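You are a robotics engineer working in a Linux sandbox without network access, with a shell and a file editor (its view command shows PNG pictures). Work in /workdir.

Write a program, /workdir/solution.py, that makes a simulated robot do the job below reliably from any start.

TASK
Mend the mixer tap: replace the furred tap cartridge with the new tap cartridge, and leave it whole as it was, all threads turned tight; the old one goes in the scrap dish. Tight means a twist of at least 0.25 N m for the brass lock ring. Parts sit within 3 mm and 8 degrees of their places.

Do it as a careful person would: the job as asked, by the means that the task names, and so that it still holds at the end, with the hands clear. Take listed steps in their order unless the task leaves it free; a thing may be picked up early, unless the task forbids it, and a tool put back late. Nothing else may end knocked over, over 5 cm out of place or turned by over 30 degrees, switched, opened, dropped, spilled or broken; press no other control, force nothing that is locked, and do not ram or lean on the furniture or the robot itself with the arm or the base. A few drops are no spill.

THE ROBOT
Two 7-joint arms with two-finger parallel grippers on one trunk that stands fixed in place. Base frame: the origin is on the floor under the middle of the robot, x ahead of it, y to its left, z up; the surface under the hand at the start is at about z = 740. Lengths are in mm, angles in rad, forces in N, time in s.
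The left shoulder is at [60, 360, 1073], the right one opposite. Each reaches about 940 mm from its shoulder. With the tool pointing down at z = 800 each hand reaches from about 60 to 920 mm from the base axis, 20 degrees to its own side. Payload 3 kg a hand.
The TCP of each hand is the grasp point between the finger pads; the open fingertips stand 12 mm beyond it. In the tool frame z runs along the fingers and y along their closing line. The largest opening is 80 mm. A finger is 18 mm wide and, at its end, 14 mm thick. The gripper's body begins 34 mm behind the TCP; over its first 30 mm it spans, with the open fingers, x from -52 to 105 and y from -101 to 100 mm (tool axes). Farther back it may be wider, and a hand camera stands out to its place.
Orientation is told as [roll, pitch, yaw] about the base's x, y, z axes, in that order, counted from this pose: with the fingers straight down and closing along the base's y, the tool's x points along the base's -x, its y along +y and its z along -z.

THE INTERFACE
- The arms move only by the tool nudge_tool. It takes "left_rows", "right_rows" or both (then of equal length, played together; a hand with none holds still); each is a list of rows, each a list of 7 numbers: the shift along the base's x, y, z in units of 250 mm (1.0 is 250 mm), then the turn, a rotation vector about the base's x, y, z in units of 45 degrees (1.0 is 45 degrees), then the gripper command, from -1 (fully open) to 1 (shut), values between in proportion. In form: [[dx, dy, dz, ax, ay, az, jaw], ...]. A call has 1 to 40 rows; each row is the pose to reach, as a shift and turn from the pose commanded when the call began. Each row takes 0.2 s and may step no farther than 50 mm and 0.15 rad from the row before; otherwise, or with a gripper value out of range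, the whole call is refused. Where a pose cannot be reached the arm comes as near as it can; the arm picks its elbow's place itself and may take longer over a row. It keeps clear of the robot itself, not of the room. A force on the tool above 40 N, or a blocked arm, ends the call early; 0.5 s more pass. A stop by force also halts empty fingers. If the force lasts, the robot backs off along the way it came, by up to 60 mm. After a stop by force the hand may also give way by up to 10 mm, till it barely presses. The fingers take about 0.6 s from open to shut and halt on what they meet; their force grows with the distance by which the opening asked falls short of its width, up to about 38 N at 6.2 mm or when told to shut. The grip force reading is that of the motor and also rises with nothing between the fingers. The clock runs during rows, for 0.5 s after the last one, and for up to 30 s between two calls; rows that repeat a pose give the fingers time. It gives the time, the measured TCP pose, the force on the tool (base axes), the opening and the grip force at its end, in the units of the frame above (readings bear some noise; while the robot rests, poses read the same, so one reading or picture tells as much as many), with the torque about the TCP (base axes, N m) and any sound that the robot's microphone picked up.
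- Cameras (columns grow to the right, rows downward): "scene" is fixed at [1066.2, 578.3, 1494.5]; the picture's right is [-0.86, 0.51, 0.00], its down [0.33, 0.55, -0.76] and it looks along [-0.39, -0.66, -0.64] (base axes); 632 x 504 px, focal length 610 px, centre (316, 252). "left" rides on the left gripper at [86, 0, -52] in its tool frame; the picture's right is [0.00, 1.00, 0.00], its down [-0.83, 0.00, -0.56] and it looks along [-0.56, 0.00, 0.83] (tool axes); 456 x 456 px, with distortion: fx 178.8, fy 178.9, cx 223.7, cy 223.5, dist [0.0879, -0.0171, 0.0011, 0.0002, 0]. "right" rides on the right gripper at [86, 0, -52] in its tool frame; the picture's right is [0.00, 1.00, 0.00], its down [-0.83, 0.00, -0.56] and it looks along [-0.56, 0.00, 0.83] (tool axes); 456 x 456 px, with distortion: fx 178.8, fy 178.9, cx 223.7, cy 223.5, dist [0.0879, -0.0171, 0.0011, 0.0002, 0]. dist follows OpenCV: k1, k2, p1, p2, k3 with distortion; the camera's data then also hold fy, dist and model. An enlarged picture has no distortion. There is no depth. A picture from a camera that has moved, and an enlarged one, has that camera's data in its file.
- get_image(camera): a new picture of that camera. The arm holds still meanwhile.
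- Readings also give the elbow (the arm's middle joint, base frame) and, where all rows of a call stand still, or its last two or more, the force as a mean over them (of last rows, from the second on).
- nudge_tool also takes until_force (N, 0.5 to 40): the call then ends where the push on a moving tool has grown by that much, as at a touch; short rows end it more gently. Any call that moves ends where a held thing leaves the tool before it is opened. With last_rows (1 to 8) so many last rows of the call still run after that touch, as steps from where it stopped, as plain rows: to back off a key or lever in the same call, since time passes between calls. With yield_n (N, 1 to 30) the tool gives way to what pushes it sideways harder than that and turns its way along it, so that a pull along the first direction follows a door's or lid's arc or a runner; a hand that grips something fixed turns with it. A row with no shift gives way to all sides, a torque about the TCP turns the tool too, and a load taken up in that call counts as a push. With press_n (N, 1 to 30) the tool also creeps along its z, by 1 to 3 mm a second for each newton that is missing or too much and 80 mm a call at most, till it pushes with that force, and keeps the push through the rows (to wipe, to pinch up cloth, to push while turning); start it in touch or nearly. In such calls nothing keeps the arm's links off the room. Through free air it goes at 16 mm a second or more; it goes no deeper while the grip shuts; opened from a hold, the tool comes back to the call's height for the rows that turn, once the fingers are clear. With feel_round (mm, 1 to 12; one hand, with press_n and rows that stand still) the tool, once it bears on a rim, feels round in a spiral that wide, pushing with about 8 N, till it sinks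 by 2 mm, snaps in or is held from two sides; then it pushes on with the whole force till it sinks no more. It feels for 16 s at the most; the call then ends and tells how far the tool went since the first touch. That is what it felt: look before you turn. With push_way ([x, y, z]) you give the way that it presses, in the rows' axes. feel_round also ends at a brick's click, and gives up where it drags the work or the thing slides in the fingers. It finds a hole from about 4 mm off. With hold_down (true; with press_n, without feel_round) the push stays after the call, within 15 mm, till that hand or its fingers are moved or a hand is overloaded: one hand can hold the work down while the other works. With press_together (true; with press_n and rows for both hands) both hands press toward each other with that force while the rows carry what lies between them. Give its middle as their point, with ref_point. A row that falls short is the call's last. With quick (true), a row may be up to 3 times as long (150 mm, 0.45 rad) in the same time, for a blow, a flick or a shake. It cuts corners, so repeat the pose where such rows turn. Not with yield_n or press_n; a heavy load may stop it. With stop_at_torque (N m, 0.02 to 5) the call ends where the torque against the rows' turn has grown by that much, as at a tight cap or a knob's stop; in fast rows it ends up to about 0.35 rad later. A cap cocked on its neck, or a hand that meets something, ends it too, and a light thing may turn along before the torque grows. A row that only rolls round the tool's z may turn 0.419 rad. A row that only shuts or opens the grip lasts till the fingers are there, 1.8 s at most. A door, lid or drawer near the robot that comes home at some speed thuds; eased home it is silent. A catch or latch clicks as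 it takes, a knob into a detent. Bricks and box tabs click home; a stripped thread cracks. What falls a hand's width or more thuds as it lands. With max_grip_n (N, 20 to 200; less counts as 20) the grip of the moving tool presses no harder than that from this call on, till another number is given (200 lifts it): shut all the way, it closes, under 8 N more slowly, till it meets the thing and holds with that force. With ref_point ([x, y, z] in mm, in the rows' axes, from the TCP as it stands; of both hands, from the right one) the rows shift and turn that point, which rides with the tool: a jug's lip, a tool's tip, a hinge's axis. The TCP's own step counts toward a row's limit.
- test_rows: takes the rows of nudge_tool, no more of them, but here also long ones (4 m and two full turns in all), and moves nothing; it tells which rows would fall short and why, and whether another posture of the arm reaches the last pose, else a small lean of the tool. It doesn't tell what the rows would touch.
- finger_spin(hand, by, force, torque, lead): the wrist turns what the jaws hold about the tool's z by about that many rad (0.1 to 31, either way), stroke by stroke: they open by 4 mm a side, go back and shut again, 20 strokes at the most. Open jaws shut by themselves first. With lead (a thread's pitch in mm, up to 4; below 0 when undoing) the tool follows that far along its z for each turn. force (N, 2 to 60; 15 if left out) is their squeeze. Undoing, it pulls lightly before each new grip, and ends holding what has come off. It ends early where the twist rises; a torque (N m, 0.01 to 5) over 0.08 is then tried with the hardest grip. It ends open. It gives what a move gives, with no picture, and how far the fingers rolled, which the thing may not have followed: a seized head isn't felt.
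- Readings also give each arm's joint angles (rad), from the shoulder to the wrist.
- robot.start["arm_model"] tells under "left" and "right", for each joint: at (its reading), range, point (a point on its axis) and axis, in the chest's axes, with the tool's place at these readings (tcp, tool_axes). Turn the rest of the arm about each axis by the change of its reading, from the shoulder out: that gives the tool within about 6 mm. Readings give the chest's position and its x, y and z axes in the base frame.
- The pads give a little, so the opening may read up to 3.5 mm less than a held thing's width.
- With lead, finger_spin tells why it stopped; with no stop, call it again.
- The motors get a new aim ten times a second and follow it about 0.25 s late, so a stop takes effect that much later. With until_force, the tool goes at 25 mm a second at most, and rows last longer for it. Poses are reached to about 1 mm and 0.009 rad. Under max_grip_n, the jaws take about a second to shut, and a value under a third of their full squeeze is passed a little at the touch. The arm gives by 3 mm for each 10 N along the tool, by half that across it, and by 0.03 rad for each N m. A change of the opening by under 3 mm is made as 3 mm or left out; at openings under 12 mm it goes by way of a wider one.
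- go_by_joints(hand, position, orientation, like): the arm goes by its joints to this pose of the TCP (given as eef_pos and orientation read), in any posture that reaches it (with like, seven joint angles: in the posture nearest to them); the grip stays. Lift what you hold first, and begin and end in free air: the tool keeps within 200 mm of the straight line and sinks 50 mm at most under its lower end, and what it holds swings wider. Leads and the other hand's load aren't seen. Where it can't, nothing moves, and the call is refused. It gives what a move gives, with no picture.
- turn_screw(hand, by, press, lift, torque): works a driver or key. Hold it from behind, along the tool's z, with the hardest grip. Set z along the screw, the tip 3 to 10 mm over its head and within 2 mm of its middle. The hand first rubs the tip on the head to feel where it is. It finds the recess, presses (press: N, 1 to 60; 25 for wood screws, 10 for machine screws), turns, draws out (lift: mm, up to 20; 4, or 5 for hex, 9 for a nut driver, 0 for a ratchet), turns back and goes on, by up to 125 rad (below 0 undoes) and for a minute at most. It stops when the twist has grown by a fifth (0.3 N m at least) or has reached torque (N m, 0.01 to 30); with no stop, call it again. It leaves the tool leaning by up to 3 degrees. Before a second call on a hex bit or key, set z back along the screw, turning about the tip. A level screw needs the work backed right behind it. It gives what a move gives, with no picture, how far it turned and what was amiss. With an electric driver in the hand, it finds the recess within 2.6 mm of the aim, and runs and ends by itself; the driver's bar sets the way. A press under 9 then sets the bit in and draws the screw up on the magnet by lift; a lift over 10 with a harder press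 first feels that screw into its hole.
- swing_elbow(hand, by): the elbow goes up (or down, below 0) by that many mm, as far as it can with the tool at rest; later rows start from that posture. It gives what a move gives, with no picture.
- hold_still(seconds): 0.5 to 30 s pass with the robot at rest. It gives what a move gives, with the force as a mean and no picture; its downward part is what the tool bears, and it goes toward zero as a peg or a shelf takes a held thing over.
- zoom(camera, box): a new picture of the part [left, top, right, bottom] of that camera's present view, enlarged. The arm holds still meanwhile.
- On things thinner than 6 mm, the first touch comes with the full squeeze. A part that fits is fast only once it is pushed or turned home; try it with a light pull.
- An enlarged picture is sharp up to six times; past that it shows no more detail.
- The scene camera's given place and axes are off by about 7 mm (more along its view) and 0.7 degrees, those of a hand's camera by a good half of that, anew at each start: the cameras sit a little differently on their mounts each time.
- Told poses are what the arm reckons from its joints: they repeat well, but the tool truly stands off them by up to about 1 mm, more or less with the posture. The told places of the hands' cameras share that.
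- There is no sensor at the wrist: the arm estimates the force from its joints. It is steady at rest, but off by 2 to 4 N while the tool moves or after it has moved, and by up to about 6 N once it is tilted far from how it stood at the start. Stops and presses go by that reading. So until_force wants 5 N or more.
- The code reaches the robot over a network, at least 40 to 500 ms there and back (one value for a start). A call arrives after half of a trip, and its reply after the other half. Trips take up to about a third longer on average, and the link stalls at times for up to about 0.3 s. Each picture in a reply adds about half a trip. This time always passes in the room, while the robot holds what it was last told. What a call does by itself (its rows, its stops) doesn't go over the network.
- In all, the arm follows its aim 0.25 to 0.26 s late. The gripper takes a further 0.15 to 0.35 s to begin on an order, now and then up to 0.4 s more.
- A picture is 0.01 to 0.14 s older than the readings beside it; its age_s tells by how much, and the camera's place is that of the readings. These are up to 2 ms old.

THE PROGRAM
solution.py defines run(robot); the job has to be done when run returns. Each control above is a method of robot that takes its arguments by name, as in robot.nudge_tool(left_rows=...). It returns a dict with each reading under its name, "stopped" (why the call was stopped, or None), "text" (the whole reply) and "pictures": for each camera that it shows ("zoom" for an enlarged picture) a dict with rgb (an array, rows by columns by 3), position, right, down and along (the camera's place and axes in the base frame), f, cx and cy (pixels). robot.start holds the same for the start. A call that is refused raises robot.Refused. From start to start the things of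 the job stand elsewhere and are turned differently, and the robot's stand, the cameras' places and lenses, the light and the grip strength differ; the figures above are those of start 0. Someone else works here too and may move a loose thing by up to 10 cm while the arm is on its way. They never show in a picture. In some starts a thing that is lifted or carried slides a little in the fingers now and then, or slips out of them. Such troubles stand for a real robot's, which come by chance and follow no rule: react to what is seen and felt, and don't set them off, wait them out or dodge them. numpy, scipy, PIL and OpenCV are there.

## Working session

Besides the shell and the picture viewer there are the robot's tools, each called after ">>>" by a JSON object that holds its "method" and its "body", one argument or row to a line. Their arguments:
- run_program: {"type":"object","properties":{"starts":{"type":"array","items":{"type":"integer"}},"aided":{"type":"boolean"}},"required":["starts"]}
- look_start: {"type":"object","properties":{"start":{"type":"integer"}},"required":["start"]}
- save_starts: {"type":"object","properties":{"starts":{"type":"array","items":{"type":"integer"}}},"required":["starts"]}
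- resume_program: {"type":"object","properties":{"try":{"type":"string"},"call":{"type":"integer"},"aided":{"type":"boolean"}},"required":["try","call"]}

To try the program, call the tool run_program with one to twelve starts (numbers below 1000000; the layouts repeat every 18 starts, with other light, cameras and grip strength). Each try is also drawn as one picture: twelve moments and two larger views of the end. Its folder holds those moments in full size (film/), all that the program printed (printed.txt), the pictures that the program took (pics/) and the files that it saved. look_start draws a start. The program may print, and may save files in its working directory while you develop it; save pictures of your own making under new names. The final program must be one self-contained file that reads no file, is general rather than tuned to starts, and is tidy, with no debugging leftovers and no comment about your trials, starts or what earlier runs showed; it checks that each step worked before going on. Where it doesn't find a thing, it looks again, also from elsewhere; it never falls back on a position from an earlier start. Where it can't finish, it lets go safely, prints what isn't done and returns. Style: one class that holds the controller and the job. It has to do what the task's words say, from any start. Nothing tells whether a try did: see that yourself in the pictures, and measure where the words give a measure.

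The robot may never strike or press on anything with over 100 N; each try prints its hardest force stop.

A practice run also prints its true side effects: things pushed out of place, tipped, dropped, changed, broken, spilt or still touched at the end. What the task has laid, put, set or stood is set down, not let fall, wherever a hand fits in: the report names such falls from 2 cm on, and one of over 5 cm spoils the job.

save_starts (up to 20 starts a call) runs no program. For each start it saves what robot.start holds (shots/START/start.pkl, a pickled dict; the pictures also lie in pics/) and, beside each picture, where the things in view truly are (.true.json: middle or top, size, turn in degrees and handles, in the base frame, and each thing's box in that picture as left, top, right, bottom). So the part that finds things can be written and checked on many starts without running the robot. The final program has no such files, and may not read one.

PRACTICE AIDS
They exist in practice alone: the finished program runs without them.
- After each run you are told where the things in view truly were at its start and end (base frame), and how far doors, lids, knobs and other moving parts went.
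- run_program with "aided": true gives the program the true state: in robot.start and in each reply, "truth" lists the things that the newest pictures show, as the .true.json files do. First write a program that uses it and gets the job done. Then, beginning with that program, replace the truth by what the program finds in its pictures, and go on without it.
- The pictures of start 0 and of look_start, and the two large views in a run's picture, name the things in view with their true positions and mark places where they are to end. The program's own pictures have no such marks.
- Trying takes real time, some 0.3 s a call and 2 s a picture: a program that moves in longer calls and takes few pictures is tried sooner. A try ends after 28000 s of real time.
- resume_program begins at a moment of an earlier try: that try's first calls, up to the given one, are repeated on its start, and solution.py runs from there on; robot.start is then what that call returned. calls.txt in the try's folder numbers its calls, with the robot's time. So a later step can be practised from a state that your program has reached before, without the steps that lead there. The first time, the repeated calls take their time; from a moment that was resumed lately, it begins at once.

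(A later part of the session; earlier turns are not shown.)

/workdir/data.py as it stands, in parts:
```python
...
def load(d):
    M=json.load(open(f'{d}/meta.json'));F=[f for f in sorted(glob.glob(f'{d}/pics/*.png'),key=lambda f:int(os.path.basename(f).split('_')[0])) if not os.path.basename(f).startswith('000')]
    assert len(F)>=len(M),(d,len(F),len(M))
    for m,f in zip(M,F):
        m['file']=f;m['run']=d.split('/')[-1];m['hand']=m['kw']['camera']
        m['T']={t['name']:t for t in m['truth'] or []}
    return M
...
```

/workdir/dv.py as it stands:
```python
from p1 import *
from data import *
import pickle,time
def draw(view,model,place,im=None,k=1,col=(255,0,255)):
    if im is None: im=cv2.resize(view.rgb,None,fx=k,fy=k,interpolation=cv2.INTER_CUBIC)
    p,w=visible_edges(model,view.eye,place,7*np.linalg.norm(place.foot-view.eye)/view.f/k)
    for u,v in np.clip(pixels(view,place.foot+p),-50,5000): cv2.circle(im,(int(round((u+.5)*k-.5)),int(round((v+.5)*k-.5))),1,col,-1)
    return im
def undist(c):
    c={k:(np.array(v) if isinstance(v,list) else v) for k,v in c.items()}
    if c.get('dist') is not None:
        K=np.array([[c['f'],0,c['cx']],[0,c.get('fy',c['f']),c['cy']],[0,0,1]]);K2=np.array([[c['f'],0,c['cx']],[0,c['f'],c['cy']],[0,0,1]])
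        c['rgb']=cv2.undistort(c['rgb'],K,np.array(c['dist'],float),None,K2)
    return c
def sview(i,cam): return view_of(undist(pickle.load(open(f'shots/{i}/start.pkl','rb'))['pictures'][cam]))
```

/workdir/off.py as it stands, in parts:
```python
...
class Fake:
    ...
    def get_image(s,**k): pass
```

>>> {"method": "run_program", "body": {
  "starts": [360,362,363,365,367,369,371,373],
  "aided": true
}}

```text
start 360: the program ran to its end; ended at 1280 s after 674 calls; force stops 2, the hardest at 40 N; side effects: none; picture: runs/033_start360/film.png
truly, at the start (base frame, mm): new tap cartridge middle [690.0, -108.0, 783.0], turned 7.0 degrees; chrome dome middle [774.0, 40.0, 877.0], turned 90.0 degrees; tap lever middle [801.0, 40.0, 910.0], turned 90.0 degrees; mixer scrap top [739.0, 205.0, 756.0], turned 90.0 degrees; mixer tap leaflet middle [548.0, 66.0, 873.0], turned 87.0 degrees; mixer tap body middle [802.0, 40.0, 813.0], turned 90.0 degrees; teal t-shirt middle [693.0, -428.0, 776.0], its own corners (two of the hem, then the upper outer ends) [[689.0, -349.0, 745.0], [697.0, -421.0, 745.0], [595.0, -477.0, 745.0], [770.0, -373.0, 745.0]], the middle of its top edge [670.0, -512.0, 749.0], 21% lying open; ironing tray middle [684.0, -425.0, 755.0], turned 180.0 degrees; tap mending board middle [809.0, 40.0, 746.0], turned 90.0 degrees
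truly, at the end (base frame, mm): new tap cartridge middle [707.0, 461.0, 771.0], turned 90.0 degrees; brass lock ring middle [800.0, 288.0, 755.0], turned -153.0 degrees; chrome dome middle [767.0, -260.0, 753.0], turned 6.0 degrees; tap lever middle [795.0, 449.0, 756.0], turned 90.0 degrees; furred tap cartridge middle [726.0, 349.0, 759.0], turned -76.0 degrees; mixer scrap top [720.0, 310.0, 751.0], turned 106.0 degrees; teal t-shirt middle [693.0, -428.0, 776.0], its own corners (two of the hem, then the upper outer ends) [[689.0, -349.0, 745.0], [697.0, -421.0, 745.0], [595.0, -477.0, 745.0], [770.0, -373.0, 745.0]], the middle of its top edge [670.0, -512.0, 749.0], 21% lying open; mixer tap body middle [800.0, 41.0, 813.0], turned 90.0 degrees; ironing tray middle [684.0, -425.0, 755.0], turned 180.0 degrees; mixer tap leaflet middle [548.0, 66.0, 873.0], turned 87.0 degrees; tap mending board middle [809.0, 40.0, 746.0], turned 90.0 degrees

176 old c [24, 103, 765]t90 ok S nogripped as196 S nogripped as212 S nomade out a274 | 329 dome [39, 156, 765]t180 ok  | 412 new c [-48, -106, 765]t90 ok  | 490 ring [21, 237, 757]t152 FAIL T nogripped as515 T S old cartridg540 T nogripped as563 T nogripped as586 T nogripped as608 T nogripped as630 T nogripped as654
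time 1279.0 calls 674

start 362: the program ran to its end; ended at 1096 s after 658 calls; force stops 0; side effects: mixer old was dropped, not set down; picture: runs/033_start362/film.png
truly, at the start (base frame, mm): new tap cartridge middle [629.0, -156.0, 783.0], turned -60.0 degrees; chrome dome middle [624.0, 40.0, 877.0], turned 90.0 degrees; tap lever middle [651.0, 40.0, 910.0], turned 90.0 degrees; mixer scrap top [589.0, 205.0, 756.0], turned 90.0 degrees; mixer tap body middle [652.0, 40.0, 813.0], turned 90.0 degrees; scrap dish middle [589.0, 205.0, 763.0], turned 90.0 degrees; tap mending board middle [659.0, 40.0, 746.0], turned 90.0 degrees; teal t-shirt middle [543.0, -428.0, 776.0], its own corners (two of the hem, then the upper outer ends) [[539.0, -349.0, 745.0], [547.0, -421.0, 745.0], [445.0, -477.0, 745.0], [620.0, -373.0, 745.0]], the middle of its top edge [520.0, -512.0, 749.0], 21% lying open; mixer tap leaflet middle [390.0, 24.0, 873.0], turned 88.0 degrees; ironing tray middle [534.0, -425.0, 755.0], turned 180.0 degrees
truly, at the end (base frame, mm): new tap cartridge middle [629.0, -156.0, 783.0], turned -59.0 degrees; brass lock ring middle [568.0, -94.0, 760.0], turned -12.0 degrees; chrome dome middle [687.0, -81.0, 765.0], turned 168.0 degrees; tap lever middle [697.0, -259.0, 756.0], turned -34.0 degrees; furred tap cartridge middle [643.0, 74.0, 800.0], turned -100.0 degrees; mixer scrap top [589.0, 205.0, 756.0], turned 90.0 degrees; mixer tap leaflet middle [390.0, 24.0, 873.0], turned 88.0 degrees; teal t-shirt middle [543.0, -428.0, 776.0], its own corners (two of the hem, then the upper outer ends) [[539.0, -349.0, 745.0], [547.0, -421.0, 745.0], [445.0, -477.0, 745.0], [620.0, -373.0, 745.0]], the middle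 of its top edge [520.0, -512.0, 749.0], 21% lying open; mixer tap body middle [650.0, 39.0, 813.0], turned 90.0 degrees; ironing tray middle [534.0, -425.0, 755.0], turned 180.0 degrees; tap mending board middle [659.0, 40.0, 746.0], turned 90.0 degrees
!! 400 drop/travel/go/move stopped in row 4 (right hand): the held thing left the tool; the comma | 
164 lever [197, -183, 767]t136 ok S S fingers met 219 | 292 dome [145, -198, 765]t0 ok  | 350 dome [93, -163, 765]t0 ok  | 449 dome [37, 43, 800]t0 ok S nogripped as469 | 555 old c [-4, 71, 799]t90 FAIL S nogripped as574 S nogripped as596 S nogripped as613 S lies where n621 S lies where n628 S lies where n635 S lies where n642
time 1095.9 calls 658

start 363: the program ran to its end; ended at 1250 s after 785 calls; force stops 0; side effects: mixer ring was dropped, not set down; mixer lever was dropped, not set down; picture: runs/033_start363/film.png
truly, at the start (base frame, mm): new tap cartridge middle [722.0, -263.0, 783.0], turned -133.0 degrees; chrome dome middle [724.0, -60.0, 877.0], turned 90.0 degrees; tap lever middle [751.0, -60.0, 910.0], turned 90.0 degrees; mixer scrap top [689.0, 105.0, 756.0], turned 90.0 degrees; mixer tap leaflet middle [502.0, -57.0, 873.0], turned 90.0 degrees; scrap dish middle [689.0, 105.0, 763.0], turned 90.0 degrees; teal t-shirt middle [643.0, -528.0, 776.0], its own corners (two of the hem, then the upper outer ends) [[639.0, -449.0, 745.0], [647.0, -521.0, 745.0], [545.0, -577.0, 745.0], [720.0, -473.0, 745.0]], the middle of its top edge [620.0, -612.0, 749.0], 21% lying open
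truly, at the end (base frame, mm): new tap cartridge middle [722.0, -263.0, 783.0], turned -133.0 degrees; brass lock ring middle [451.0, -366.0, 748.0], turned -60.0 degrees; chrome dome middle [778.0, -338.0, 753.0], turned -126.0 degrees; tap lever middle [781.0, 228.0, 756.0], turned 90.0 degrees; mixer scrap top [689.0, 105.0, 756.0], turned 90.0 degrees; teal t-shirt middle [643.0, -530.0, 776.0], its own corners (two of the hem, then the upper outer ends) [[638.0, -450.0, 745.0], [647.0, -523.0, 745.0], [545.0, -580.0, 745.0], [720.0, -474.0, 745.0]], the middle of its top edge [621.0, -614.0, 749.0], 21% lying open; mixer tap body middle [751.0, -60.0, 813.0], turned 90.0 degrees; mixer tap leaflet middle [502.0, -57.0, 873.0], turned 90.0 degrees; ironing tray middle [634.0, -527.0, 755.0], turned -179.0 degrees; tap mending board middle [759.0, -60.0, 746.0], turned 90.0 degrees

165 dome [25, -113, 765]t0 ok  | 215 ring [-50, -299, 748]t0 ok  | 264 lever [58, -169, 769]t90 ok T nogripped as283 | 364 ring [-272, -305, 748]t180 FAIL S S S is nowhere t459 T nogripped as495 S is nowhere t548 T nogripped as582 S S S is nowhere t673 is nowhere t692 S S S is nowhere t772
time 1249.5 calls 785

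start 365: the program ran to its end; ended at 1394 s after 681 calls; force stops 1, the hardest at 40 N; side effects: mixer old was dropped, not set down; picture: runs/033_start365/film.png
truly, at the start (base frame, mm): new tap cartridge middle [618.0, -42.0, 783.0], turned 134.0 degrees; chrome dome middle [674.0, 90.0, 877.0], turned 90.0 degrees; tap lever middle [701.0, 90.0, 910.0], turned 90.0 degrees; mixer scrap top [639.0, 255.0, 756.0], turned 90.0 degrees; mixer tap leaflet middle [446.0, 98.0, 873.0], turned 88.0 degrees; mixer tap body middle [702.0, 90.0, 813.0], turned 90.0 degrees; scrap dish middle [639.0, 255.0, 763.0], turned 90.0 degrees; teal t-shirt middle [593.0, -378.0, 776.0], its own corners (two of the hem, then the upper outer ends) [[589.0, -299.0, 745.0], [597.0, -371.0, 745.0], [495.0, -427.0, 745.0], [670.0, -323.0, 745.0]], the middle of its top edge [570.0, -462.0, 749.0], 21% lying open; ironing tray middle [584.0, -375.0, 755.0], turned 180.0 degrees; tap mending board middle [709.0, 90.0, 746.0], turned 90.0 degrees
truly, at the end (base frame, mm): new tap cartridge middle [728.0, 270.0, 783.0], turned -80.0 degrees; brass lock ring middle [667.0, -186.0, 748.0], turned 168.0 degrees; chrome dome middle [747.0, -178.0, 753.0], turned 92.0 degrees; tap lever middle [778.0, -54.0, 768.0], turned 90.0 degrees; furred tap cartridge middle [718.0, 125.0, 818.0], turned 69.0 degrees; mixer scrap top [639.0, 255.0, 756.0], turned 90.0 degrees; teal t-shirt middle [593.0, -378.0, 776.0], its own corners (two of the hem, then the upper outer ends) [[589.0, -299.0, 745.0], [597.0, -371.0, 745.0], [495.0, -427.0, 745.0], [670.0, -323.0, 745.0]], the middle of its top edge [570.0, -462.0, 749.0], 21% lying open; mixer tap body middle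 [701.0, 90.0, 813.0], turned 90.0 degrees; mixer tap leaflet middle [439.0, 97.0, 873.0], turned 87.0 degrees; ironing tray middle [584.0, -375.0, 755.0], turned 180.0 degrees; tap mending board middle [709.0, 90.0, 746.0], turned 90.0 degrees; scrap dish middle [639.0, 255.0, 763.0], turned 90.0 degrees
!! 280 recover/fetch/pick_up/close_in/lower the right forearm leant on something, up to 10 N | 
165 new c [-20, -44, 818]t0 ok S nogripped as188 S nogripped as206 S nogripped as222 S nogripped as239 S nogripped as252 S nogripped as270 | 352 old c [44, 34, 818]t0 FAIL S lies where n381 S S S fingers miss505 S lies where n532 S lies where n557 S lies where n581 S S lies where n640 S lies where n665
time 1393.5 calls 681

start 367: the program ran to its end; ended at 1048 s after 671 calls; force stops 0; side effects: none; picture: runs/033_start367/film.png
truly, at the start (base frame, mm): new tap cartridge middle [648.0, -97.0, 783.0], turned -43.0 degrees; chrome dome middle [724.0, 90.0, 877.0], turned 90.0 degrees; tap lever middle [751.0, 90.0, 910.0], turned 90.0 degrees; mixer scrap top [689.0, 255.0, 756.0], turned 90.0 degrees; mixer tap leaflet middle [491.0, 84.0, 873.0], turned 87.0 degrees; mixer tap body middle [752.0, 90.0, 813.0], turned 90.0 degrees; scrap dish middle [689.0, 255.0, 763.0], turned 90.0 degrees
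truly, at the end (base frame, mm): new tap cartridge middle [778.0, 414.0, 771.0], turned -91.0 degrees; brass lock ring middle [802.0, 355.0, 748.0], turned 136.0 degrees; chrome dome middle [726.0, 88.0, 876.0], turned -23.0 degrees; tap lever middle [806.0, 232.0, 768.0], turned -17.0 degrees; furred tap cartridge middle [706.0, 354.0, 771.0], turned 1.0 degrees; mixer scrap top [689.0, 255.0, 756.0], turned 90.0 degrees; teal t-shirt middle [643.0, -378.0, 776.0], its own corners (two of the hem, then the upper outer ends) [[639.0, -299.0, 745.0], [647.0, -371.0, 745.0], [545.0, -427.0, 745.0], [720.0, -323.0, 745.0]], the middle of its top edge [620.0, -462.0, 749.0], 21% lying open; mixer tap leaflet middle [491.0, 84.0, 873.0], turned 87.0 degrees; mixer tap body middle [750.0, 90.0, 813.0], turned 90.0 degrees; ironing tray middle [634.0, -375.0, 755.0], turned 180.0 degrees; tap mending board middle [759.0, 90.0, 746.0], turned 90.0 degrees

177 old c [44, 88, 783]t0 ok  | 236 new c [-31, -119, 767]t90 ok  | 313 lever [89, 143, 768]t0 ok  | 359 new c [66, -139, 765]t90 ok  | 430 lever [76, 96, 768]t0 ok  | 474 dome [2, -2, 876]t0 FAIL S S lies where n536 S lies where n556 S lies where n575 S lies where n595 S lies where n614 S lies where n634 S lies where n654
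time 1048.0 calls 671

start 369: the program ran to its end; ended at 1160 s after 603 calls; force stops 0; side effects: mixer lever was dropped, not set down; picture: runs/033_start369/film.png
truly, at the start (base frame, mm): new tap cartridge middle [749.0, -71.0, 783.0], turned -58.0 degrees; chrome dome middle [724.0, 40.0, 877.0], turned 90.0 degrees; tap lever middle [751.0, 40.0, 910.0], turned 90.0 degrees; mixer scrap top [689.0, 205.0, 756.0], turned 90.0 degrees; mixer tap leaflet middle [501.0, 34.0, 873.0], turned 91.0 degrees
truly, at the end (base frame, mm): new tap cartridge middle [778.0, -235.0, 771.0], turned -124.0 degrees; brass lock ring middle [719.0, -261.0, 748.0], turned 169.0 degrees; chrome dome middle [754.0, -152.0, 765.0], turned -179.0 degrees; tap lever middle [903.0, 333.0, 757.0], turned 120.0 degrees; furred tap cartridge middle [689.0, 205.0, 787.0], turned 92.0 degrees; mixer scrap top [689.0, 205.0, 756.0], turned 90.0 degrees; teal t-shirt middle [643.0, -428.0, 776.0], its own corners (two of the hem, then the upper outer ends) [[638.0, -349.0, 745.0], [647.0, -422.0, 745.0], [544.0, -478.0, 745.0], [720.0, -374.0, 745.0]], the middle of its top edge [620.0, -512.0, 749.0], 21% lying open; mixer tap leaflet middle [501.0, 34.0, 873.0], turned 91.0 degrees; mixer tap body middle [751.0, 40.0, 813.0], turned 90.0 degrees; ironing tray middle [634.0, -425.0, 755.0], turned 180.0 degrees; tap mending board middle [759.0, 40.0, 746.0], turned 90.0 degrees

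166 lever [93, -355, 752]t176 ok  | 268 old c [77, 163, 779]t56 ok S S nogripped as316 | 413 lever [92, 163, 768]t0 ok  | 456 lever [153, 309, 757]t90 FAIL T nogripped as475 T nogripped as493 T nogripped as510 T nogripped as527 T nogripped as543 S nogripped as569 T nogripped as586
time 1159.5 calls 603

start 371: the program ran to its end; ended at 1087 s after 587 calls; force stops 0; side effects: mixer ring was dropped, not set down; mixer lever was dropped, not set down; picture: runs/033_start371/film.png
truly, at the start (base frame, mm): new tap cartridge middle [688.0, -101.0, 783.0], turned 18.0 degrees; chrome dome middle [674.0, 90.0, 877.0], turned 90.0 degrees; tap lever middle [701.0, 90.0, 910.0], turned 90.0 degrees; mixer scrap top [639.0, 255.0, 756.0], turned 90.0 degrees; scrap dish middle [639.0, 255.0, 763.0], turned 90.0 degrees; mixer tap leaflet middle [456.0, 86.0, 873.0], turned 90.0 degrees; mixer tap body middle [702.0, 90.0, 813.0], turned 90.0 degrees; tap mending board middle [709.0, 90.0, 746.0], turned 90.0 degrees; teal t-shirt middle [593.0, -378.0, 776.0], its own corners (two of the hem, then the upper outer ends) [[589.0, -299.0, 745.0], [597.0, -371.0, 745.0], [495.0, -427.0, 745.0], [670.0, -323.0, 745.0]], the middle of its top edge [570.0, -462.0, 749.0], 21% lying open
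truly, at the end (base frame, mm): new tap cartridge middle [688.0, -101.0, 783.0], turned 18.0 degrees; brass lock ring middle [752.0, 198.0, 760.0], turned 167.0 degrees; chrome dome middle [764.0, 271.0, 765.0], turned -61.0 degrees; tap lever middle [810.0, 31.0, 764.0], turned 172.0 degrees; furred tap cartridge middle [639.0, 254.0, 787.0], turned 89.0 degrees; mixer scrap top [639.0, 255.0, 756.0], turned 90.0 degrees; teal t-shirt middle [593.0, -378.0, 776.0], its own corners (two of the hem, then the upper outer ends) [[589.0, -299.0, 745.0], [597.0, -371.0, 745.0], [495.0, -427.0, 745.0], [670.0, -323.0, 745.0]], the middle of its top edge [570.0, -462.0, 749.0], 21% lying open; mixer tap leaflet middle [456.0, 86.0, 873.0], turned 90.0 degrees; mixer tap body middle [702.0, 90.0, 813.0], turned 90.0 degrees; ironing tray middle [584.0, -375.0, 755.0], turned 180.0 degrees; tap mending board middle [709.0, 90.0, 746.0], turned 90.0 degrees; scrap dish middle [639.0, 255.0, 763.0], turned 90.0 degrees

167 ring [132, -242, 756]t156 ok S | 264 ring [69, 95, 760]t0 ok  | 310 dome [94, -183, 765]t180 ok  | 388 lever [66, -217, 768]t0 ok S nogripped as407 | 453 lever [33, -82, 803]t0 FAIL S nogripped as483 S lies where n492 S lies where n508 S lies where n524 S lies where n540 S lies where n556 S lies where n572
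time 1086.8 calls 587

start 373: the program ran to its end; ended at 1793 s after 854 calls; force stops 1, the hardest at 40 N; side effects: none; picture: runs/033_start373/film.png
truly, at the start (base frame, mm): new tap cartridge middle [575.0, -132.0, 783.0], turned -152.0 degrees; chrome dome middle [674.0, -10.0, 877.0], turned 90.0 degrees; tap lever middle [701.0, -10.0, 910.0], turned 90.0 degrees; mixer scrap top [639.0, 155.0, 756.0], turned 90.0 degrees; mixer tap leaflet middle [440.0, 12.0, 873.0], turned 91.0 degrees; scrap dish middle [639.0, 155.0, 763.0], turned 90.0 degrees; mixer tap body middle [701.0, -10.0, 813.0], turned 90.0 degrees
truly, at the end (base frame, mm): new tap cartridge middle [575.0, -132.0, 783.0], turned -152.0 degrees; brass lock ring middle [779.0, -206.0, 760.0], turned -11.0 degrees; chrome dome middle [695.0, -179.0, 765.0], turned 14.0 degrees; tap lever middle [762.0, -156.0, 768.0], turned 0.0 degrees; furred tap cartridge middle [640.0, 155.0, 787.0], turned 90.0 degrees; mixer scrap top [639.0, 155.0, 756.0], turned 90.0 degrees; scrap dish middle [639.0, 155.0, 763.0], turned 90.0 degrees; mixer tap body middle [699.0, -10.0, 813.0], turned 90.0 degrees; mixer tap leaflet middle [440.0, 12.0, 873.0], turned 91.0 degrees; tap mending board middle [709.0, -10.0, 746.0], turned 90.0 degrees; teal t-shirt middle [593.0, -478.0, 776.0], its own corners (two of the hem, then the upper outer ends) [[589.0, -399.0, 745.0], [597.0, -471.0, 745.0], [495.0, -527.0, 745.0], [670.0, -423.0, 745.0]], the middle of its top edge [570.0, -562.0, 749.0], 21% lying open; ironing tray middle [584.0, -475.0, 755.0], turned 180.0 degrees
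!! 192 recover/park/travel/go/move heard: thud | !! 192 recover/park/travel/go/move stopped in row 4 (right hand): the held thing left the tool; the comma | !! 248 drop/travel/go/move stopped in row 4 (left hand): the held thing left the tool; the comman | 
173 dome [-17, -172, 765]t0 ok slipped out 192 | 267 old c [94, 284, 753]t90 ok  | 363 lever [82, -130, 769]t90 ok T nogripped as382 T nogripped as399 T nogripped as415 T nogripped as431 T nogripped as448 T nogripped as465 | 510 dome [-13, -114, 765]t0 ok  | 572 old c [43, 139, 767]t90 ok S nogripped as594 | 705 lever [11, -58, 803]t0 ok S nogripped as725 T nogripped as754 T nogripped as771 T nogripped as788 T nogripped as805 T nogripped as821
time 1791.1 calls 854
```

```bash
cd /workdir && cat lv.sh && grep -nE "SHOVE|MISHAP|NOTE recognise lever|/shove" runs/033_start369/log.txt | awk -F: '$2+0>=456' | sed -e 's/recover\/fetch\/pick_up\///' | cut -d: -f2- | grep -vE "travel|withdraw" | cut -c1-200 | head -60
```

```text
#!/bin/bash
# lv.sh run from to
grep -v '^      ' runs/$1/log.txt | awk -v a=$2 -v b=$3 '$1>=a && $1<=b' | grep -v -E 'zoom|get_image' | sed -E -e 's/^([0-9]+) [0-9.]+ ([a-z_]+\/)*([a-z_]+\/[a-z_]+) /\1 \3 /' -e 's/stopped in row ([0-9]+) \([a-z]+ hand\): /STOP\1 /' -e "s/the force on the tool changed by as much.*/touch/" -e 's/, /,/g' | cut -c1-${4:-230}
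465 NOTE recognise lever 0.22 [843.2 354.5 761.1] yaw -24.1 up 0.0 err [-18.6  26.2] -79.1
467 SHOVE lever [128 327 761] [153, 309, 757]t90
470 831.6 shove/shove/go/move l 1 [0.0, 0.0, -20.0] 0.0  -> [829.4, 335.7, 945.9] [-0.002, -0.003, -0.393] F [1.5, 0.1, -0.1] Tz -0.14 w 0.0 g 30.0 el 1215.9 
471 832.9 shove/shove/go/move l 3 [0.0, 0.0, -110.0] 0.0  -> [829.7, 335.6, 835.3] [-0.003, -0.002, -0.393] F [0.9, 0.6, 1.0] Tz -0.24 w 0.0 g 30.1 el 1171.9 
472 836.9 shove/shove/lower l 17 [-0.0, -0.0, -50.0] 0.0 {'until_force': 6.0} -> [830.0, 335.9, 785.1] [-0.003, -0.002, -0.393] F [0.8, 3.0, 2.4] Tz 0.09 w 0.0 g 30.7 el 1142.1 
473 840.3 shove/shove l 14 [31.1, 45.4, 0.0] 0.0 {'until_force': 14.0} -> [860.3, 381.8, 785.6] [-0.003, -0.003, -0.393] F [2.4, 1.7, 0.3] Tz -0.06 w 0.0 g 30.1 el 1066.1 
474 842.4 shove/shove/rise l 8 [0.0, 0.0, 179.4] 0.0  -> [860.7, 380.9, 964.3] [-0.002, -0.002, -0.393] F [0.5, 2.4, 0.0] Tz -0.02 w 0.0 g 30.7 el 1122.9 
475 843.8 shove/shove/let_go/jaws l 1 [0.0, 0.0, 0.0] 0.0  -> [860.6, 380.9, 964.9] [-0.002, -0.003, -0.393] F [-0.4, 2.1, -0.5] Tz -0.07 w 39.9 g 0.1 el 1122.3 
475 MISHAP the lever cannot be gripped as it lies
481 NOTE recognise lever 0.19 [869.4 392.5 761.1] yaw -50.6 up 0.0 err [-5.4 29.3] -79.6
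483 SHOVE lever [160 360 761] [174, 335, 757]t90
488 886.2 shove/shove/go/move l 1 [0.0, 0.0, -20.0] -0.0  -> [918.9, 419.1, 945.1] [-0.117, -0.332, 0.41] F [0.9, 1.0, 1.2] Tz 0.02 w 0.0 g 29.8 el 1154.2 
489 887.6 shove/shove/go/move l 3 [0.0, 0.0, -110.0] 0.0  -> [918.7, 419.6, 834.8] [-0.119, -0.348, 0.412] F [0.8, 0.8, 1.2] Tz -0.09 w 0.0 g 30.0 el 1099.0 
490 891.5 shove/shove/lower l 17 [-0.0, -0.0, -50.0] 0.0 {'until_force': 6.0} -> [918.8, 419.4, 784.5] [-0.117, -0.348, 0.412] F [0.0, 2.2, 0.0] Tz -0.06 w 0.0 g 30.3 el 1049.1 
491 894.9 shove/shove l 14 [-48.1, -26.7, 0.0] 0.0 {'until_force': 14.0} -> [871.3, 392.6, 785.0] [-0.119, -0.351, 0.412] F [0.0, 0.6, 0.1] Tz 0.08 w 0.0 g 30.6 el 1147.9 
492 897.1 shove/shove/rise l 8 [0.0, 0.0, 180.0] 0.0  -> [871.1, 392.9, 964.2] [-0.119, -0.349, 0.412] F [1.3, 2.9, 1.0] Tz -0.02 w 0.0 g 30.2 el 1241.0 
493 898.3 shove/shove/let_go/jaws l 1 [0.0, 0.0, 0.0] 0.0  -> [871.1, 392.9, 964.7] [-0.119, -0.349, 0.412] F [1.4, 2.1, 2.4] Tz -0.02 w 39.9 g 0.1 el 1241.0 
493 MISHAP the lever cannot be gripped as it lies
499 NOTE recognise lever 0.20 [842.  373.1 761.1] yaw -38.8 up 0.0 err [-11.   28.5] -79.8
501 SHOVE lever [130 343 761] [149, 321, 757]t90
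505 937.1 shove/shove/go/move l 1 [0.0, 0.0, -20.0] 0.0  -> [807.2, 384.9, 944.8] [0.002, 0.002, 0.004] F [1.8, 2.6, 1.8] Tz 0.11 w 0.0 g 30.7 el 1244.2 
506 938.7 shove/shove/go/move l 4 [0.0, 0.0, -139.0] 0.0  -> [807.4, 385.0, 806.1] [0.0, 0.002, 0.004] F [-0.9, 1.9, -0.1] Tz -0.11 w 0.0 g 30.3 el 1184.9 
507 942.6 shove/shove/lower l 17 [-0.0, -0.0, -50.0] 0.0 {'until_force': 6.0} -> [806.7, 385.2, 755.2] [0.0, 0.002, 0.004] F [3.2, 2.9, 0.1] Tz 0.0 w 0.0 g 30.4 el 1153.0 
508 945.4 shove/shove l 11 [43.0, 0.0, 0.0] 0.0 {'until_force': 14.0} -> [849.5, 384.9, 756.2] [0.002, 0.002, 0.004] F [-0.8, 2.9, 1.4] Tz -0.04 w 0.0 g 30.7 el 1078.0 
509 947.8 shove/shove/rise l 9 [0.0, 0.0, 208.8] 0.0  -> [850.0, 385.3, 965.0] [0.002, 0.002, 0.004] F [1.8, 3.2, -1.8] Tz -0.08 w 0.0 g 30.1 el 1177.1 
510 949.0 shove/shove/let_go/jaws l 1 [0.0, 0.0, 0.0] 0.0  -> [850.0, 385.2, 965.0] [0.002, 0.002, 0.004] F [1.7, 3.2, -1.3] Tz -0.08 w 39.9 g 0.1 el 1176.2 
510 MISHAP the lever cannot be gripped as it lies
516 NOTE recognise lever 0.19 [865.9 372.3 761.1] yaw -53.8 up 0.0 err [-5.3 29.9] -79.8
518 SHOVE lever [157 339 761] [171, 313, 757]t90
521 985.4 shove/shove/go/move l 1 [0.0, 0.0, -20.0] -0.0  -> [881.7, 388.3, 945.4] [0.005, -0.14, 0.0] F [1.1, 1.7, 0.5] Tz -0.11 w 0.0 g 29.8 el 1162.0 
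522 986.9 shove/shove/go/move l 4 [0.0, 0.0, -130.0] 0.0  -> [881.3, 388.4, 815.3] [0.005, -0.138, 0.0] F [2.6, 2.1, 0.7] Tz -0.16 w 0.0 g 30.0 el 1104.1 
523 989.5 shove/shove/lower l 17 [-0.0, -0.0, -50.0] 0.0 {'until_force': 6.0} -> [882.0, 389.4, 794.6] [0.005, -0.138, 0.0] F [2.1, 1.2, 1.5] Tz -0.06 w 0.0 g 30.4 el 1084.9 ["stopped in row 10 (left 
524 990.5 shove/shove/lower l 10 [-0.0, -0.0, -29.6] 0.0 {'until_force': 6.0} -> [881.7, 388.1, 794.5] [0.005, -0.138, 0.0] F [3.3, 2.2, 1.3] Tz -0.12 w 0.0 g 30.5 el 1086.2 ["stopped in row 2 (left h
525 993.6 shove/shove l 12 [0.0, 45.0, 0.0] 0.0 {'press_n': 8.0, 'push_way': [0, 0, -1]} -> [881.6, 433.6, 784.9] [0.005, -0.138, 0.0] F [0.8, 3.0, 0.7] Tz -0.03 w 0.0 g 30.7 el 1065.8 
526 996.0 shove/shove/rise l 8 [0.0, 0.0, 180.1] 0.0  -> [881.7, 433.7, 964.6] [0.005, -0.138, 0.0] F [-0.1, 0.3, 0.9] Tz -0.04 w 0.0 g 30.4 el 1153.0 
527 997.4 shove/shove/let_go/jaws l 1 [0.0, 0.0, 0.0] 0.0  -> [881.9, 433.8, 964.8] [0.005, -0.138, 0.0] F [-0.5, 0.2, 0.4] Tz -0.01 w 39.9 g 0.0 el 1153.0 
527 MISHAP the lever cannot be gripped as it lies
533 NOTE recognise lever 0.19 [872.1 355.2 761.1] yaw -49.0 up 0.0 err [-7.  29.4] -79.0
535 SHOVE lever [162 323 761] [178, 298, 757]t90
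538 1034.2 shove/shove/go/move l 1 [0.0, 0.0, -20.0] 0.0  -> [868.0, 407.8, 945.9] [-0.028, -0.078, 0.393] F [2.0, 0.7, -1.9] Tz -0.16 w 0.0 g 30.4 el 1168.0 
539 1035.5 shove/shove/go/move l 3 [0.0, 0.0, -117.0] -0.0  -> [867.8, 408.4, 828.5] [-0.024, -0.066, 0.393] F [2.7, 2.0, -2.0] Tz -0.12 w 0.0 g 30.7 el 1116.1 
540 1039.5 shove/shove/lower l 17 [-0.0, -0.0, -50.0] 0.0 {'until_force': 6.0} -> [868.2, 408.2, 777.9] [-0.024, -0.066, 0.393] F [2.2, 2.8, 2.0] Tz 0.17 w 0.0 g 30.6 el 1076.0 
541 1041.4 shove/shove l 9 [12.6, -30.5, 0.0] 0.0 {'until_force': 14.0} -> [875.0, 387.2, 778.3] [-0.024, -0.066, 0.394] F [3.4, 1.1, -0.3] Tz 0.04 w 0.0 g 30.4 el 1024.9 ['left hand out of reach, app
542 1043.6 shove/shove/rise l 8 [0.0, 0.0, 186.7] 0.0  -> [874.3, 388.1, 965.5] [-0.025, -0.068, 0.394] F [0.3, 1.6, -0.6] Tz -0.25 w 0.0 g 29.7 el 1136.0 
543 1044.8 shove/shove/let_go/jaws l 1 [0.0, 0.0, 0.0] 0.0  -> [874.2, 388.2, 965.2] [-0.025, -0.068, 0.394] F [0.5, 1.9, -1.0] Tz -0.24 w 39.9 g 0.0 el 1136.0 
543 MISHAP the lever cannot be gripped as it lies
549 NOTE recognise lever 0.12 [759.5  34.2 808.2] yaw -157.3 up -1.0 err [-120.6 -285.5] 172.7
551 SHOVE lever [ 36  -5 791] [179, 292, 757]t90
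556 shove/shove/fetch/pick_up/approach/confirm/recognise zoom {'camera': 'right', 'box': [136, 135, 310, 309]}
558 1070.9 shove/shove/fetch/pick_up/close_in/move r 1 [0.0, 0.0, -36.0] -0.0  -> [748.9, -70.6, 817.5] [-0.002, -0.009, 1.162] F [-0.9, -0.3, -0.6] Tz -0.02 w 42.9 g 0.1 el 1193.0 
559 1073.0 shove/shove/fetch/pick_up/close_in/lower r 8 [-0.0, -0.0, -22.0] 0.0 {'until_force': 6.0} -> [748.7, -70.9, 796.2] [-0.002, -0.009, 1.162] F [0.3, -1.0, 1.5] Tz -0.13 w 42.9 g 0.0 el 1181.8
560 1074.7 shove/shove/fetch/pick_up/close_in/grip/jaws r 1 [0.0, 0.0, 0.0] 0.0  -> [748.7, -70.9, 796.3] [-0.002, -0.009, 1.162] F [0.0, -1.0, 1.8] Tz -0.14 w 16.7 g 38.6 el 1181.8 
561 1075.9 shove/shove/fetch/pick_up/rise r 3 [0.0, 0.0, 40.0] 0.0  -> [749.4, -70.6, 836.4] [-0.002, -0.009, 1.162] F [0.6, -0.8, -0.9] Tz -0.12 w 16.3 g 38.7 el 1203.0 
564 shove/shove/park/recognise zoom {'camera': 'right', 'box': [281, 64, 437, 220]}
567 1088.2 shove/shove/park/set_down/lower r 14 [-0.0, -0.0, -41.0] 0.0 {'until_force': 6.0} -> [778.0, -234.8, 784.2] [-0.002, -0.003, -0.007] F [-0.2, -0.9, 0.0] Tz 0.11 w 16.3 g 39.3 el 1191.9 ["st
568 1089.4 shove/shove/park/set_down/let_go/jaws r 1 [0.0, 0.0, 0.0] 0.0  -> [778.0, -234.9, 784.2] [-0.002, -0.003, -0.007] F [-0.3, -1.0, 0.0] Tz 0.12 w 40.3 g 0.0 el 1191.9 
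569 1090.7 shove/shove/park/set_down/rise r 3 [0.0, 0.0, 60.0] 0.0  -> [777.1, -234.7, 844.8] [-0.002, -0.005, -0.007] F [0.8, -1.7, -0.3] Tz -0.06 w 40.3 g 0.0 el 1226.0 
569 MISHAP the lever cannot be gripped as it lies
575 NOTE recognise lever 0.21 [878.3 348.4 761.1] yaw -50.0 up -0.0 err [-1.7 28.6] -80.0
578 SHOVE lever [169 316 761] [179, 292, 757]t90
```

```bash
cd /workdir && sed -n 463,470p runs/033_start369/calls.txt | cut -c1-150; cat > tt.py <<'EOF'
import numpy as np
from scipy.spatial.transform import Rotation as R
SIGN,BACK,H,SLOPE,YAW=PARAMS
def run(robot):
    def lever():
        r=robot.get_image(camera='left');t=r['truth'];t=t['things'] if isinstance(t,dict) else t
        x=[x for x in t if x['name']=='tap lever'];print([(a['centre'],a['tilt']) for a in x]);return r
    now=lever()
    def go(p,yaw,pace=40,jaw=1):
        nonlocal now
        d=np.array(p)-now['left_eef_pos'];t=(R.from_euler('z',yaw)*R.from_euler('xyz',now['left_orientation']).inv()).as_rotvec()
        n=int(min(40,max(np.linalg.norm(d)/pace,np.linalg.norm(t)/.14))+1)
        now=robot.nudge_tool(left_rows=[(np.r_[d/250,t/(np.pi/4)]*k/n).tolist()+[jaw] for k in range(1,n+1)])
    a=np.radians(55.6);ax=np.array([np.cos(a),np.sin(a),0]);mid=np.array([843.2,354.5,740])+17*ax;ax=ax*SIGN
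    s=mid-ax*BACK+[0,0,H+12];yaw=a+YAW
    go(now['left_eef_pos']*np.array([1,1,0])+[0,0,860],yaw)
    go(s+[0,0,80],yaw);go(s,yaw,10);go(s+55*ax+[0,0,55*SLOPE],yaw,4);go(mid+[-20,0,130],0);lever()
EOF
sed 's/PARAMS/1,40,10,0.7,0/' tt.py > solution.py
```

```text
463 799.1 s nudge_tool
464 799.2 s zoom
465 799.3 s zoom
466 803.4 s nudge_tool
467 804.3 s nudge_tool
468 828.7 s nudge_tool
469 830.6 s nudge_tool
470 831.6 s nudge_tool
```

>>> {"method": "resume_program", "body": {
  "try": "033_start369",
  "call": 465,
  "aided": true
}}

```text
start 369: the program crashed; ended at 800 s after 1 calls; force stops 0; side effects: mixer lever was dropped, not set down; picture: runs/034_start369/film.png
truly, at the start (base frame, mm): new tap cartridge middle [749.0, -71.0, 783.0], turned -58.0 degrees; chrome dome middle [724.0, 40.0, 877.0], turned 90.0 degrees; tap lever middle [751.0, 40.0, 910.0], turned 90.0 degrees; mixer scrap top [689.0, 205.0, 756.0], turned 90.0 degrees; mixer tap leaflet middle [501.0, 34.0, 873.0], turned 91.0 degrees
truly, at the end (base frame, mm): new tap cartridge middle [749.0, -71.0, 783.0], turned -58.0 degrees; brass lock ring middle [719.0, -261.0, 748.0], turned 169.0 degrees; chrome dome middle [754.0, -152.0, 765.0], turned -179.0 degrees; tap lever middle [877.0, 350.0, 757.0], turned 145.0 degrees; furred tap cartridge middle [689.0, 205.0, 787.0], turned 92.0 degrees; mixer scrap top [689.0, 205.0, 756.0], turned 90.0 degrees; mixer tap leaflet middle [501.0, 34.0, 873.0], turned 91.0 degrees; mixer tap body middle [751.0, 40.0, 813.0], turned 90.0 degrees; tap mending board middle [759.0, 40.0, 746.0], turned 90.0 degrees; scrap dish middle [689.0, 205.0, 763.0], turned 90.0 degrees; teal t-shirt middle [643.0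, -428.0, 776.0], its own corners (two of the hem, then the upper outer ends) [[638.0, -349.0, 745.0], [647.0, -422.0, 745.0], [544.0, -478.0, 745.0], [720.0, -374.0, 745.0]], the middle of its top edge [620.0, -512.0, 749.0], 21% lying open; ironing tray middle [634.0, -425.0, 755.0], turned 180.0 degrees
[([877.0, 350.0, 757.0], 90)]
Traceback (most recent call last):
  File "solution.py", line 16, in run
    go(now['left_eef_pos']*np.array([1,1,0])+[0,0,860],yaw)
       ~~~^^^^^^^^^^^^^^^^
KeyError: 'left_eef_pos'
```

```bash
cd /workdir && sed -i 's/^    now=lever()$/    lever();now=robot.hold_still(seconds=0.5)/' tt.py && sed 's/PARAMS/1,40,10,0.7,0/' tt.py > solution.py && grep -n "now=" solution.py | head -3
```

```text
8:    lever();now=robot.hold_still(seconds=0.5)
13:        now=robot.nudge_tool(left_rows=[(np.r_[d/250,t/(np.pi/4)]*k/n).tolist()+[jaw] for k in range(1,n+1)])
```

>>> {"method": "resume_program", "body": {
  "try": "033_start369",
  "call": 465,
  "aided": true
}}

```text
start 369: the program ran to its end; ended at 813 s after 8 calls; force stops 0; side effects: mixer lever was dropped, not set down; picture: runs/035_start369/film.png
truly, at the start (base frame, mm): new tap cartridge middle [749.0, -71.0, 783.0], turned -58.0 degrees; chrome dome middle [724.0, 40.0, 877.0], turned 90.0 degrees; tap lever middle [751.0, 40.0, 910.0], turned 90.0 degrees; mixer scrap top [689.0, 205.0, 756.0], turned 90.0 degrees; mixer tap leaflet middle [501.0, 34.0, 873.0], turned 91.0 degrees
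truly, at the end (base frame, mm): new tap cartridge middle [749.0, -71.0, 783.0], turned -58.0 degrees; brass lock ring middle [719.0, -261.0, 748.0], turned 169.0 degrees; chrome dome middle [754.0, -152.0, 765.0], turned -179.0 degrees; tap lever middle [902.0, 386.0, 752.0], turned -129.0 degrees; furred tap cartridge middle [689.0, 205.0, 787.0], turned 92.0 degrees; mixer scrap top [689.0, 205.0, 756.0], turned 90.0 degrees; scrap dish middle [689.0, 205.0, 763.0], turned 90.0 degrees; mixer tap body middle [751.0, 40.0, 813.0], turned 90.0 degrees; tap mending board middle [759.0, 40.0, 746.0], turned 90.0 degrees; teal t-shirt middle [643.0, -428.0, 776.0], its own corners (two of the hem, then the upper outer ends) [[638.0, -349.0, 745.0], [647.0, -422.0, 745.0], [544.0, -478.0, 745.0], [720.0, -374.0, 745.0]], the middle of its top edge [620.0, -512.0, 749.0], 21% lying open; ironing tray middle [634.0, -425.0, 755.0], turned 180.0 degrees
[([877.0, 350.0, 757.0], 90)]
[([902.0, 386.0, 752.0], 176)]
```

```bash
cd /workdir && sed 's/PARAMS/1,40,6,0.7,-1.57/' tt.py > solution.py
```

```text
(no output)
```

>>> {"method": "resume_program", "body": {
  "try": "033_start369",
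  "call": 465,
  "aided": true
}}

```text
start 369: the program ran to its end; ended at 813 s after 8 calls; force stops 0; side effects: mixer lever was dropped, not set down; picture: runs/036_start369/film.png
truly, at the start (base frame, mm): new tap cartridge middle [749.0, -71.0, 783.0], turned -58.0 degrees; chrome dome middle [724.0, 40.0, 877.0], turned 90.0 degrees; tap lever middle [751.0, 40.0, 910.0], turned 90.0 degrees; mixer scrap top [689.0, 205.0, 756.0], turned 90.0 degrees; mixer tap leaflet middle [501.0, 34.0, 873.0], turned 91.0 degrees
truly, at the end (base frame, mm): new tap cartridge middle [749.0, -71.0, 783.0], turned -58.0 degrees; brass lock ring middle [719.0, -261.0, 748.0], turned 169.0 degrees; chrome dome middle [754.0, -152.0, 765.0], turned -179.0 degrees; tap lever middle [898.0, 385.0, 752.0], turned -132.0 degrees; furred tap cartridge middle [689.0, 205.0, 787.0], turned 92.0 degrees; mixer scrap top [689.0, 205.0, 756.0], turned 90.0 degrees; scrap dish middle [689.0, 205.0, 763.0], turned 90.0 degrees; mixer tap body middle [751.0, 40.0, 813.0], turned 90.0 degrees; tap mending board middle [759.0, 40.0, 746.0], turned 90.0 degrees; teal t-shirt middle [643.0, -428.0, 776.0], its own corners (two of the hem, then the upper outer ends) [[638.0, -349.0, 745.0], [647.0, -422.0, 745.0], [544.0, -478.0, 745.0], [720.0, -374.0, 745.0]], the middle of its top edge [620.0, -512.0, 749.0], 21% lying open; ironing tray middle [634.0, -425.0, 755.0], turned 180.0 degrees
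[([877.0, 350.0, 757.0], 90)]
[([898.0, 385.0, 752.0], 176)]
```

```bash
cd /workdir && sed 's/PARAMS/-1,40,8,0.7,0/' tt.py > solution.py; grep -E "SHOVE|MISHAP|NOTE recognise (ring|dish)|LAB" runs/033_start360/log.txt | awk '$1>=176' | cut -c1-130 | head -50
```

```text
176 LAB old cartridge [24, 103, 765]t90
187 SHOVE old cartridge [ 27 109 764] [24, 103, 765]t90
196 MISHAP the old cartridge cannot be gripped as it lies
204 SHOVE old cartridge [ 33 111 764] [30, 107, 764]t90
212 MISHAP the old cartridge cannot be gripped as it lies
265 SHOVE old cartridge [ 34 114 764] [32, 109, 764]t90
274 MISHAP the old cartridge cannot be made out as it lies
294 NOTE recognise dish 0.24 [738.4 203.1 752. ] yaw -0.5 up 1.0 err [ 0.4 -1.9] -0.5
310 NOTE recognise dish 0.35 [738.1 205.4 752. ] yaw -0.5 up 1.0 err [0.1 0.4] -0.5
316 NOTE recognise dish 0.39 [738.4 205.7 752. ] yaw -0.5 up 1.0 err [0.4 0.7] -0.5
329 LAB dome [39, 156, 765]t180
366 NOTE recognise dish 0.24 [738.8 204.6 752. ] yaw -0.5 up 1.0 err [ 0.8 -0.4] -0.5
381 NOTE recognise dish 0.24 [738.7 204.7 752. ] yaw -0.4 up 1.0 err [ 0.7 -0.3] -0.4
393 NOTE recognise dish 0.36 [738.1 205.6 752. ] yaw -0.3 up 1.0 err [0.1 0.6] -0.3
412 LAB new cartridge [-48, -106, 765]t90
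446 NOTE recognise dish 0.24 [738.2 202.7 752. ] yaw -0.5 up 1.0 err [ 0.2 -2.3] -0.5
464 NOTE recognise dish 0.24 [738.2 203.  752. ] yaw -0.4 up 1.0 err [ 0.2 -2. ] -0.4
472 NOTE recognise dish 0.39 [738.1 205.6 752. ] yaw -0.3 up 1.0 err [0.1 0.6] -0.3
481 NOTE recognise ring 0.38 [780.1 508.  740. ] yaw 4.8 up 1.0 err [1.1 0. ] 0.0
490 LAB ring [21, 237, 757]t152
499 NOTE recognise ring 0.09 [795.4 281.7 760.3] yaw 69.4 up 0.0 err [0.4 3.7] 0.0
500 NOTE recognise ring 0.08 [687.1 191.3 776.3] yaw -0.3 up 0.0 err [-107.9  -86.7] 0.0
501 NOTE recognise ring 0.11 [ 665.6 -151.   772.3] yaw -0.0 up 0.0 err [-129.4 -429. ] 0.0 (old truth)
502 NOTE recognise ring 0.03 [751.6 410.3 760.3] yaw 34.2 up 0.0 err [-43.4 132.3] 0.0 (old truth)
505 NOTE recognise ring 0.20 [747.8 252.7 760.3] yaw 89.1 up 0.0 err [-47.2 -25.3] 0.0
507 SHOVE ring [-25 221 760] [21, 237, 757]t152
515 MISHAP the ring cannot be gripped as it lies
521 NOTE recognise ring 0.10 [795.1 281.9 760.3] yaw 69.4 up 0.0 err [0.1 3.9] 0.0
522 NOTE recognise ring 0.04 [763.  408.5 740. ] yaw 8.9 up 1.0 err [-32.  130.5] 0.0 (old truth)
523 NOTE recognise ring 0.12 [ 664.2 -150.5  772.3] yaw -2.3 up 0.0 err [-130.8 -428.5] 0.0 (old truth)
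524 NOTE recognise ring 0.15 [714.5 438.4 760.3] yaw -13.3 up 0.0 err [-80.5 160.4] 0.0 (old truth)
527 NOTE recognise ring 0.21 [744.7 269.8 760.3] yaw -90.7 up 0.0 err [-50.3  -8.2] 0.0
529 SHOVE ring [-28 220 760] [21, 237, 757]t152
531 SHOVE old cartridge [-59 189 768] [-65, 193, 774]t79
540 MISHAP the old cartridge cannot be gripped as it lies
546 NOTE recognise ring 0.06 [744.9 195.3 776.3] yaw 135.1 up 0.0 err [-50.1 -83.7] 0.0
547 NOTE recognise ring 0.10 [795.6 282.8 760.3] yaw 69.3 up 0.0 err [0.6 3.8] 0.0
548 NOTE recognise ring 0.12 [ 665.8 -150.9  772.3] yaw 0.3 up 0.0 err [-129.2 -429.9] 0.0 (old truth)
549 NOTE recognise ring 0.04 [763.7 409.3 757. ] yaw 3.2 up -1.0 err [-31.3 130.3] 0.0 (old truth)
552 NOTE recognise ring 0.07 [717.5 203.2 776.3] yaw 45.0 up 0.0 err [-77.5 -75.8] 0.0
553 NOTE recognise ring 0.22 [747.7 252.7 760.3] yaw 89.2 up 0.0 err [-47.3 -26.3] 0.0
555 SHOVE ring [-25 220 760] [21, 238, 757]t153
563 MISHAP the ring cannot be gripped as it lies
569 NOTE recognise ring 0.08 [687.7 223.7 776.3] yaw 0.9 up 0.0 err [-107.3  -55.3] 0.0
570 NOTE recognise ring 0.10 [795.4 282.9 760.3] yaw 69.5 up 0.0 err [0.4 3.9] 0.0
571 NOTE recognise ring 0.12 [ 664.8 -150.5  772.3] yaw -0.3 up 0.0 err [-130.2 -429.5] 0.0 (old truth)
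572 NOTE recognise ring 0.04 [762.7 410.8 757. ] yaw 7.8 up -1.0 err [-32.3 131.8] 0.0 (old truth)
575 NOTE recognise ring 0.14 [737.8 254.9 776.3] yaw -88.5 up 0.0 err [-57.2 -24.1] 0.0
576 NOTE recognise ring 0.24 [735.4 269.8 760.3] yaw -90.9 up 0.0 err [-59.6  -9.2] 0.0
578 SHOVE ring [-38 220 760] [21, 238, 757]t153
```

>>> {"method": "resume_program", "body": {
  "try": "033_start369",
  "call": 465,
  "aided": true
}}

```text
start 369: the program ran to its end; ended at 813 s after 8 calls; force stops 0; side effects: mixer lever was dropped, not set down; picture: runs/037_start369/film.png
truly, at the start (base frame, mm): new tap cartridge middle [749.0, -71.0, 783.0], turned -58.0 degrees; chrome dome middle [724.0, 40.0, 877.0], turned 90.0 degrees; tap lever middle [751.0, 40.0, 910.0], turned 90.0 degrees; mixer scrap top [689.0, 205.0, 756.0], turned 90.0 degrees; mixer tap leaflet middle [501.0, 34.0, 873.0], turned 91.0 degrees
truly, at the end (base frame, mm): new tap cartridge middle [749.0, -71.0, 783.0], turned -58.0 degrees; brass lock ring middle [719.0, -261.0, 748.0], turned 169.0 degrees; chrome dome middle [754.0, -152.0, 765.0], turned -179.0 degrees; tap lever middle [877.0, 350.0, 757.0], turned 145.0 degrees; furred tap cartridge middle [689.0, 205.0, 787.0], turned 92.0 degrees; mixer scrap top [689.0, 205.0, 756.0], turned 90.0 degrees; scrap dish middle [689.0, 205.0, 763.0], turned 90.0 degrees; mixer tap body middle [751.0, 40.0, 813.0], turned 90.0 degrees; tap mending board middle [759.0, 40.0, 746.0], turned 90.0 degrees; teal t-shirt middle [643.0, -428.0, 776.0], its own corners (two of the hem, then the upper outer ends) [[638.0, -349.0, 745.0], [647.0, -422.0, 745.0], [544.0, -478.0, 745.0], [720.0, -374.0, 745.0]],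 the middle of its top edge [620.0, -512.0, 749.0], 21% lying open; ironing tray middle [634.0, -425.0, 755.0], turned 180.0 degrees
[([877.0, 350.0, 757.0], 90)]
[([877.0, 350.0, 757.0], 90)]
```

```bash
cd /workdir && cat t11.py | head -40; ls runs/033_start360/pics | head -4; python3 - <<'EOF'
import json
m=json.load(open('runs/033_start360/meta.json'))
for e in m:
    if 490<=e['n']<=506 or 'survey' in e['st']: print(e['n'],e['st'],e['kw'],e['tag'],e.get('score'))
EOF
```

```text
# scores of part recognitions: true hits vs false, by attitude class
from dv import *
import sys,collections
N={'lever':'tap lever','dome':'chrome dome','ring':'brass lock ring','old cartridge':'furred tap cartridge','new cartridge':'new tap cartridge'}
R=collections.defaultdict(list)
for m in every(sys.argv[1]):
    if m['tag'] and m['tag'].startswith('recognise') and m['tag'][10:] in N:
        name=m['tag'][10:];pl=Place(np.array(m['place'][0]),Rotation.from_rotvec(m['place'][1]));t=m['T'].get(N[name])
        up=pl.turn.apply(UP)[2];cls='up' if up>.7 else 'over' if up<-.7 else 'side'
        c=pl.foot+pl.turn.apply([26.5*(name=='lever'),0,PARTS[name].height/2])
        d=np.linalg.norm((c-t['centre'])[:2]) if t else 999
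        kind='false' if d>30 else 'hit' if d<8 and abs(t['tilt']-np.degrees(np.arccos(np.clip(up,-1,1))))<10 else 'near'
        R[(name,cls,kind)].append(m['score'])
for k in sorted(R): v=np.array(R[k]);print(k,len(v),np.percentile(v,[0,10,50,90,100]).round(2))
000_left.json
000_left.png
000_right.json
000_right.png
28 get_bearings/survey {'camera': 'right', 'box': [0, 0, 456, 456]} None None
30 get_bearings/survey {'camera': 'right', 'box': [0, 0, 456, 456]} None None
47 get_bearings/survey {'camera': 'left', 'box': [0, 0, 456, 456]} None None
49 get_bearings/survey {'camera': 'left', 'box': [0, 0, 456, 456]} None None
496  {'camera': 'left', 'box': [0, 0, 456, 456]} None None
498 recover/take_off/locate/find/sightings {'camera': 'left', 'box': [0, 0, 456, 456]} None None
499 recover/take_off/locate/find/recognise {'camera': 'left', 'box': [275, 152, 351, 228]} recognise ring 0.09309433244130484
500 recover/take_off/locate/find/recognise {'camera': 'left', 'box': [254, 110, 330, 186]} recognise ring 0.08214222305766615
501 recover/take_off/locate/find/recognise {'camera': 'left', 'box': [54, 94, 134, 174]} recognise ring 0.11438912175103175
502 recover/take_off/locate/find/recognise {'camera': 'left', 'box': [345, 139, 421, 215]} recognise ring 0.033276572474424976
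504 recover/take_off/locate/find/sightings {'camera': 'left', 'box': [0, 0, 456, 456]} None None
505 recover/take_off/locate/find/recognise {'camera': 'left', 'box': [181, 153, 257, 229]} recognise ring 0.20080472792476264
```

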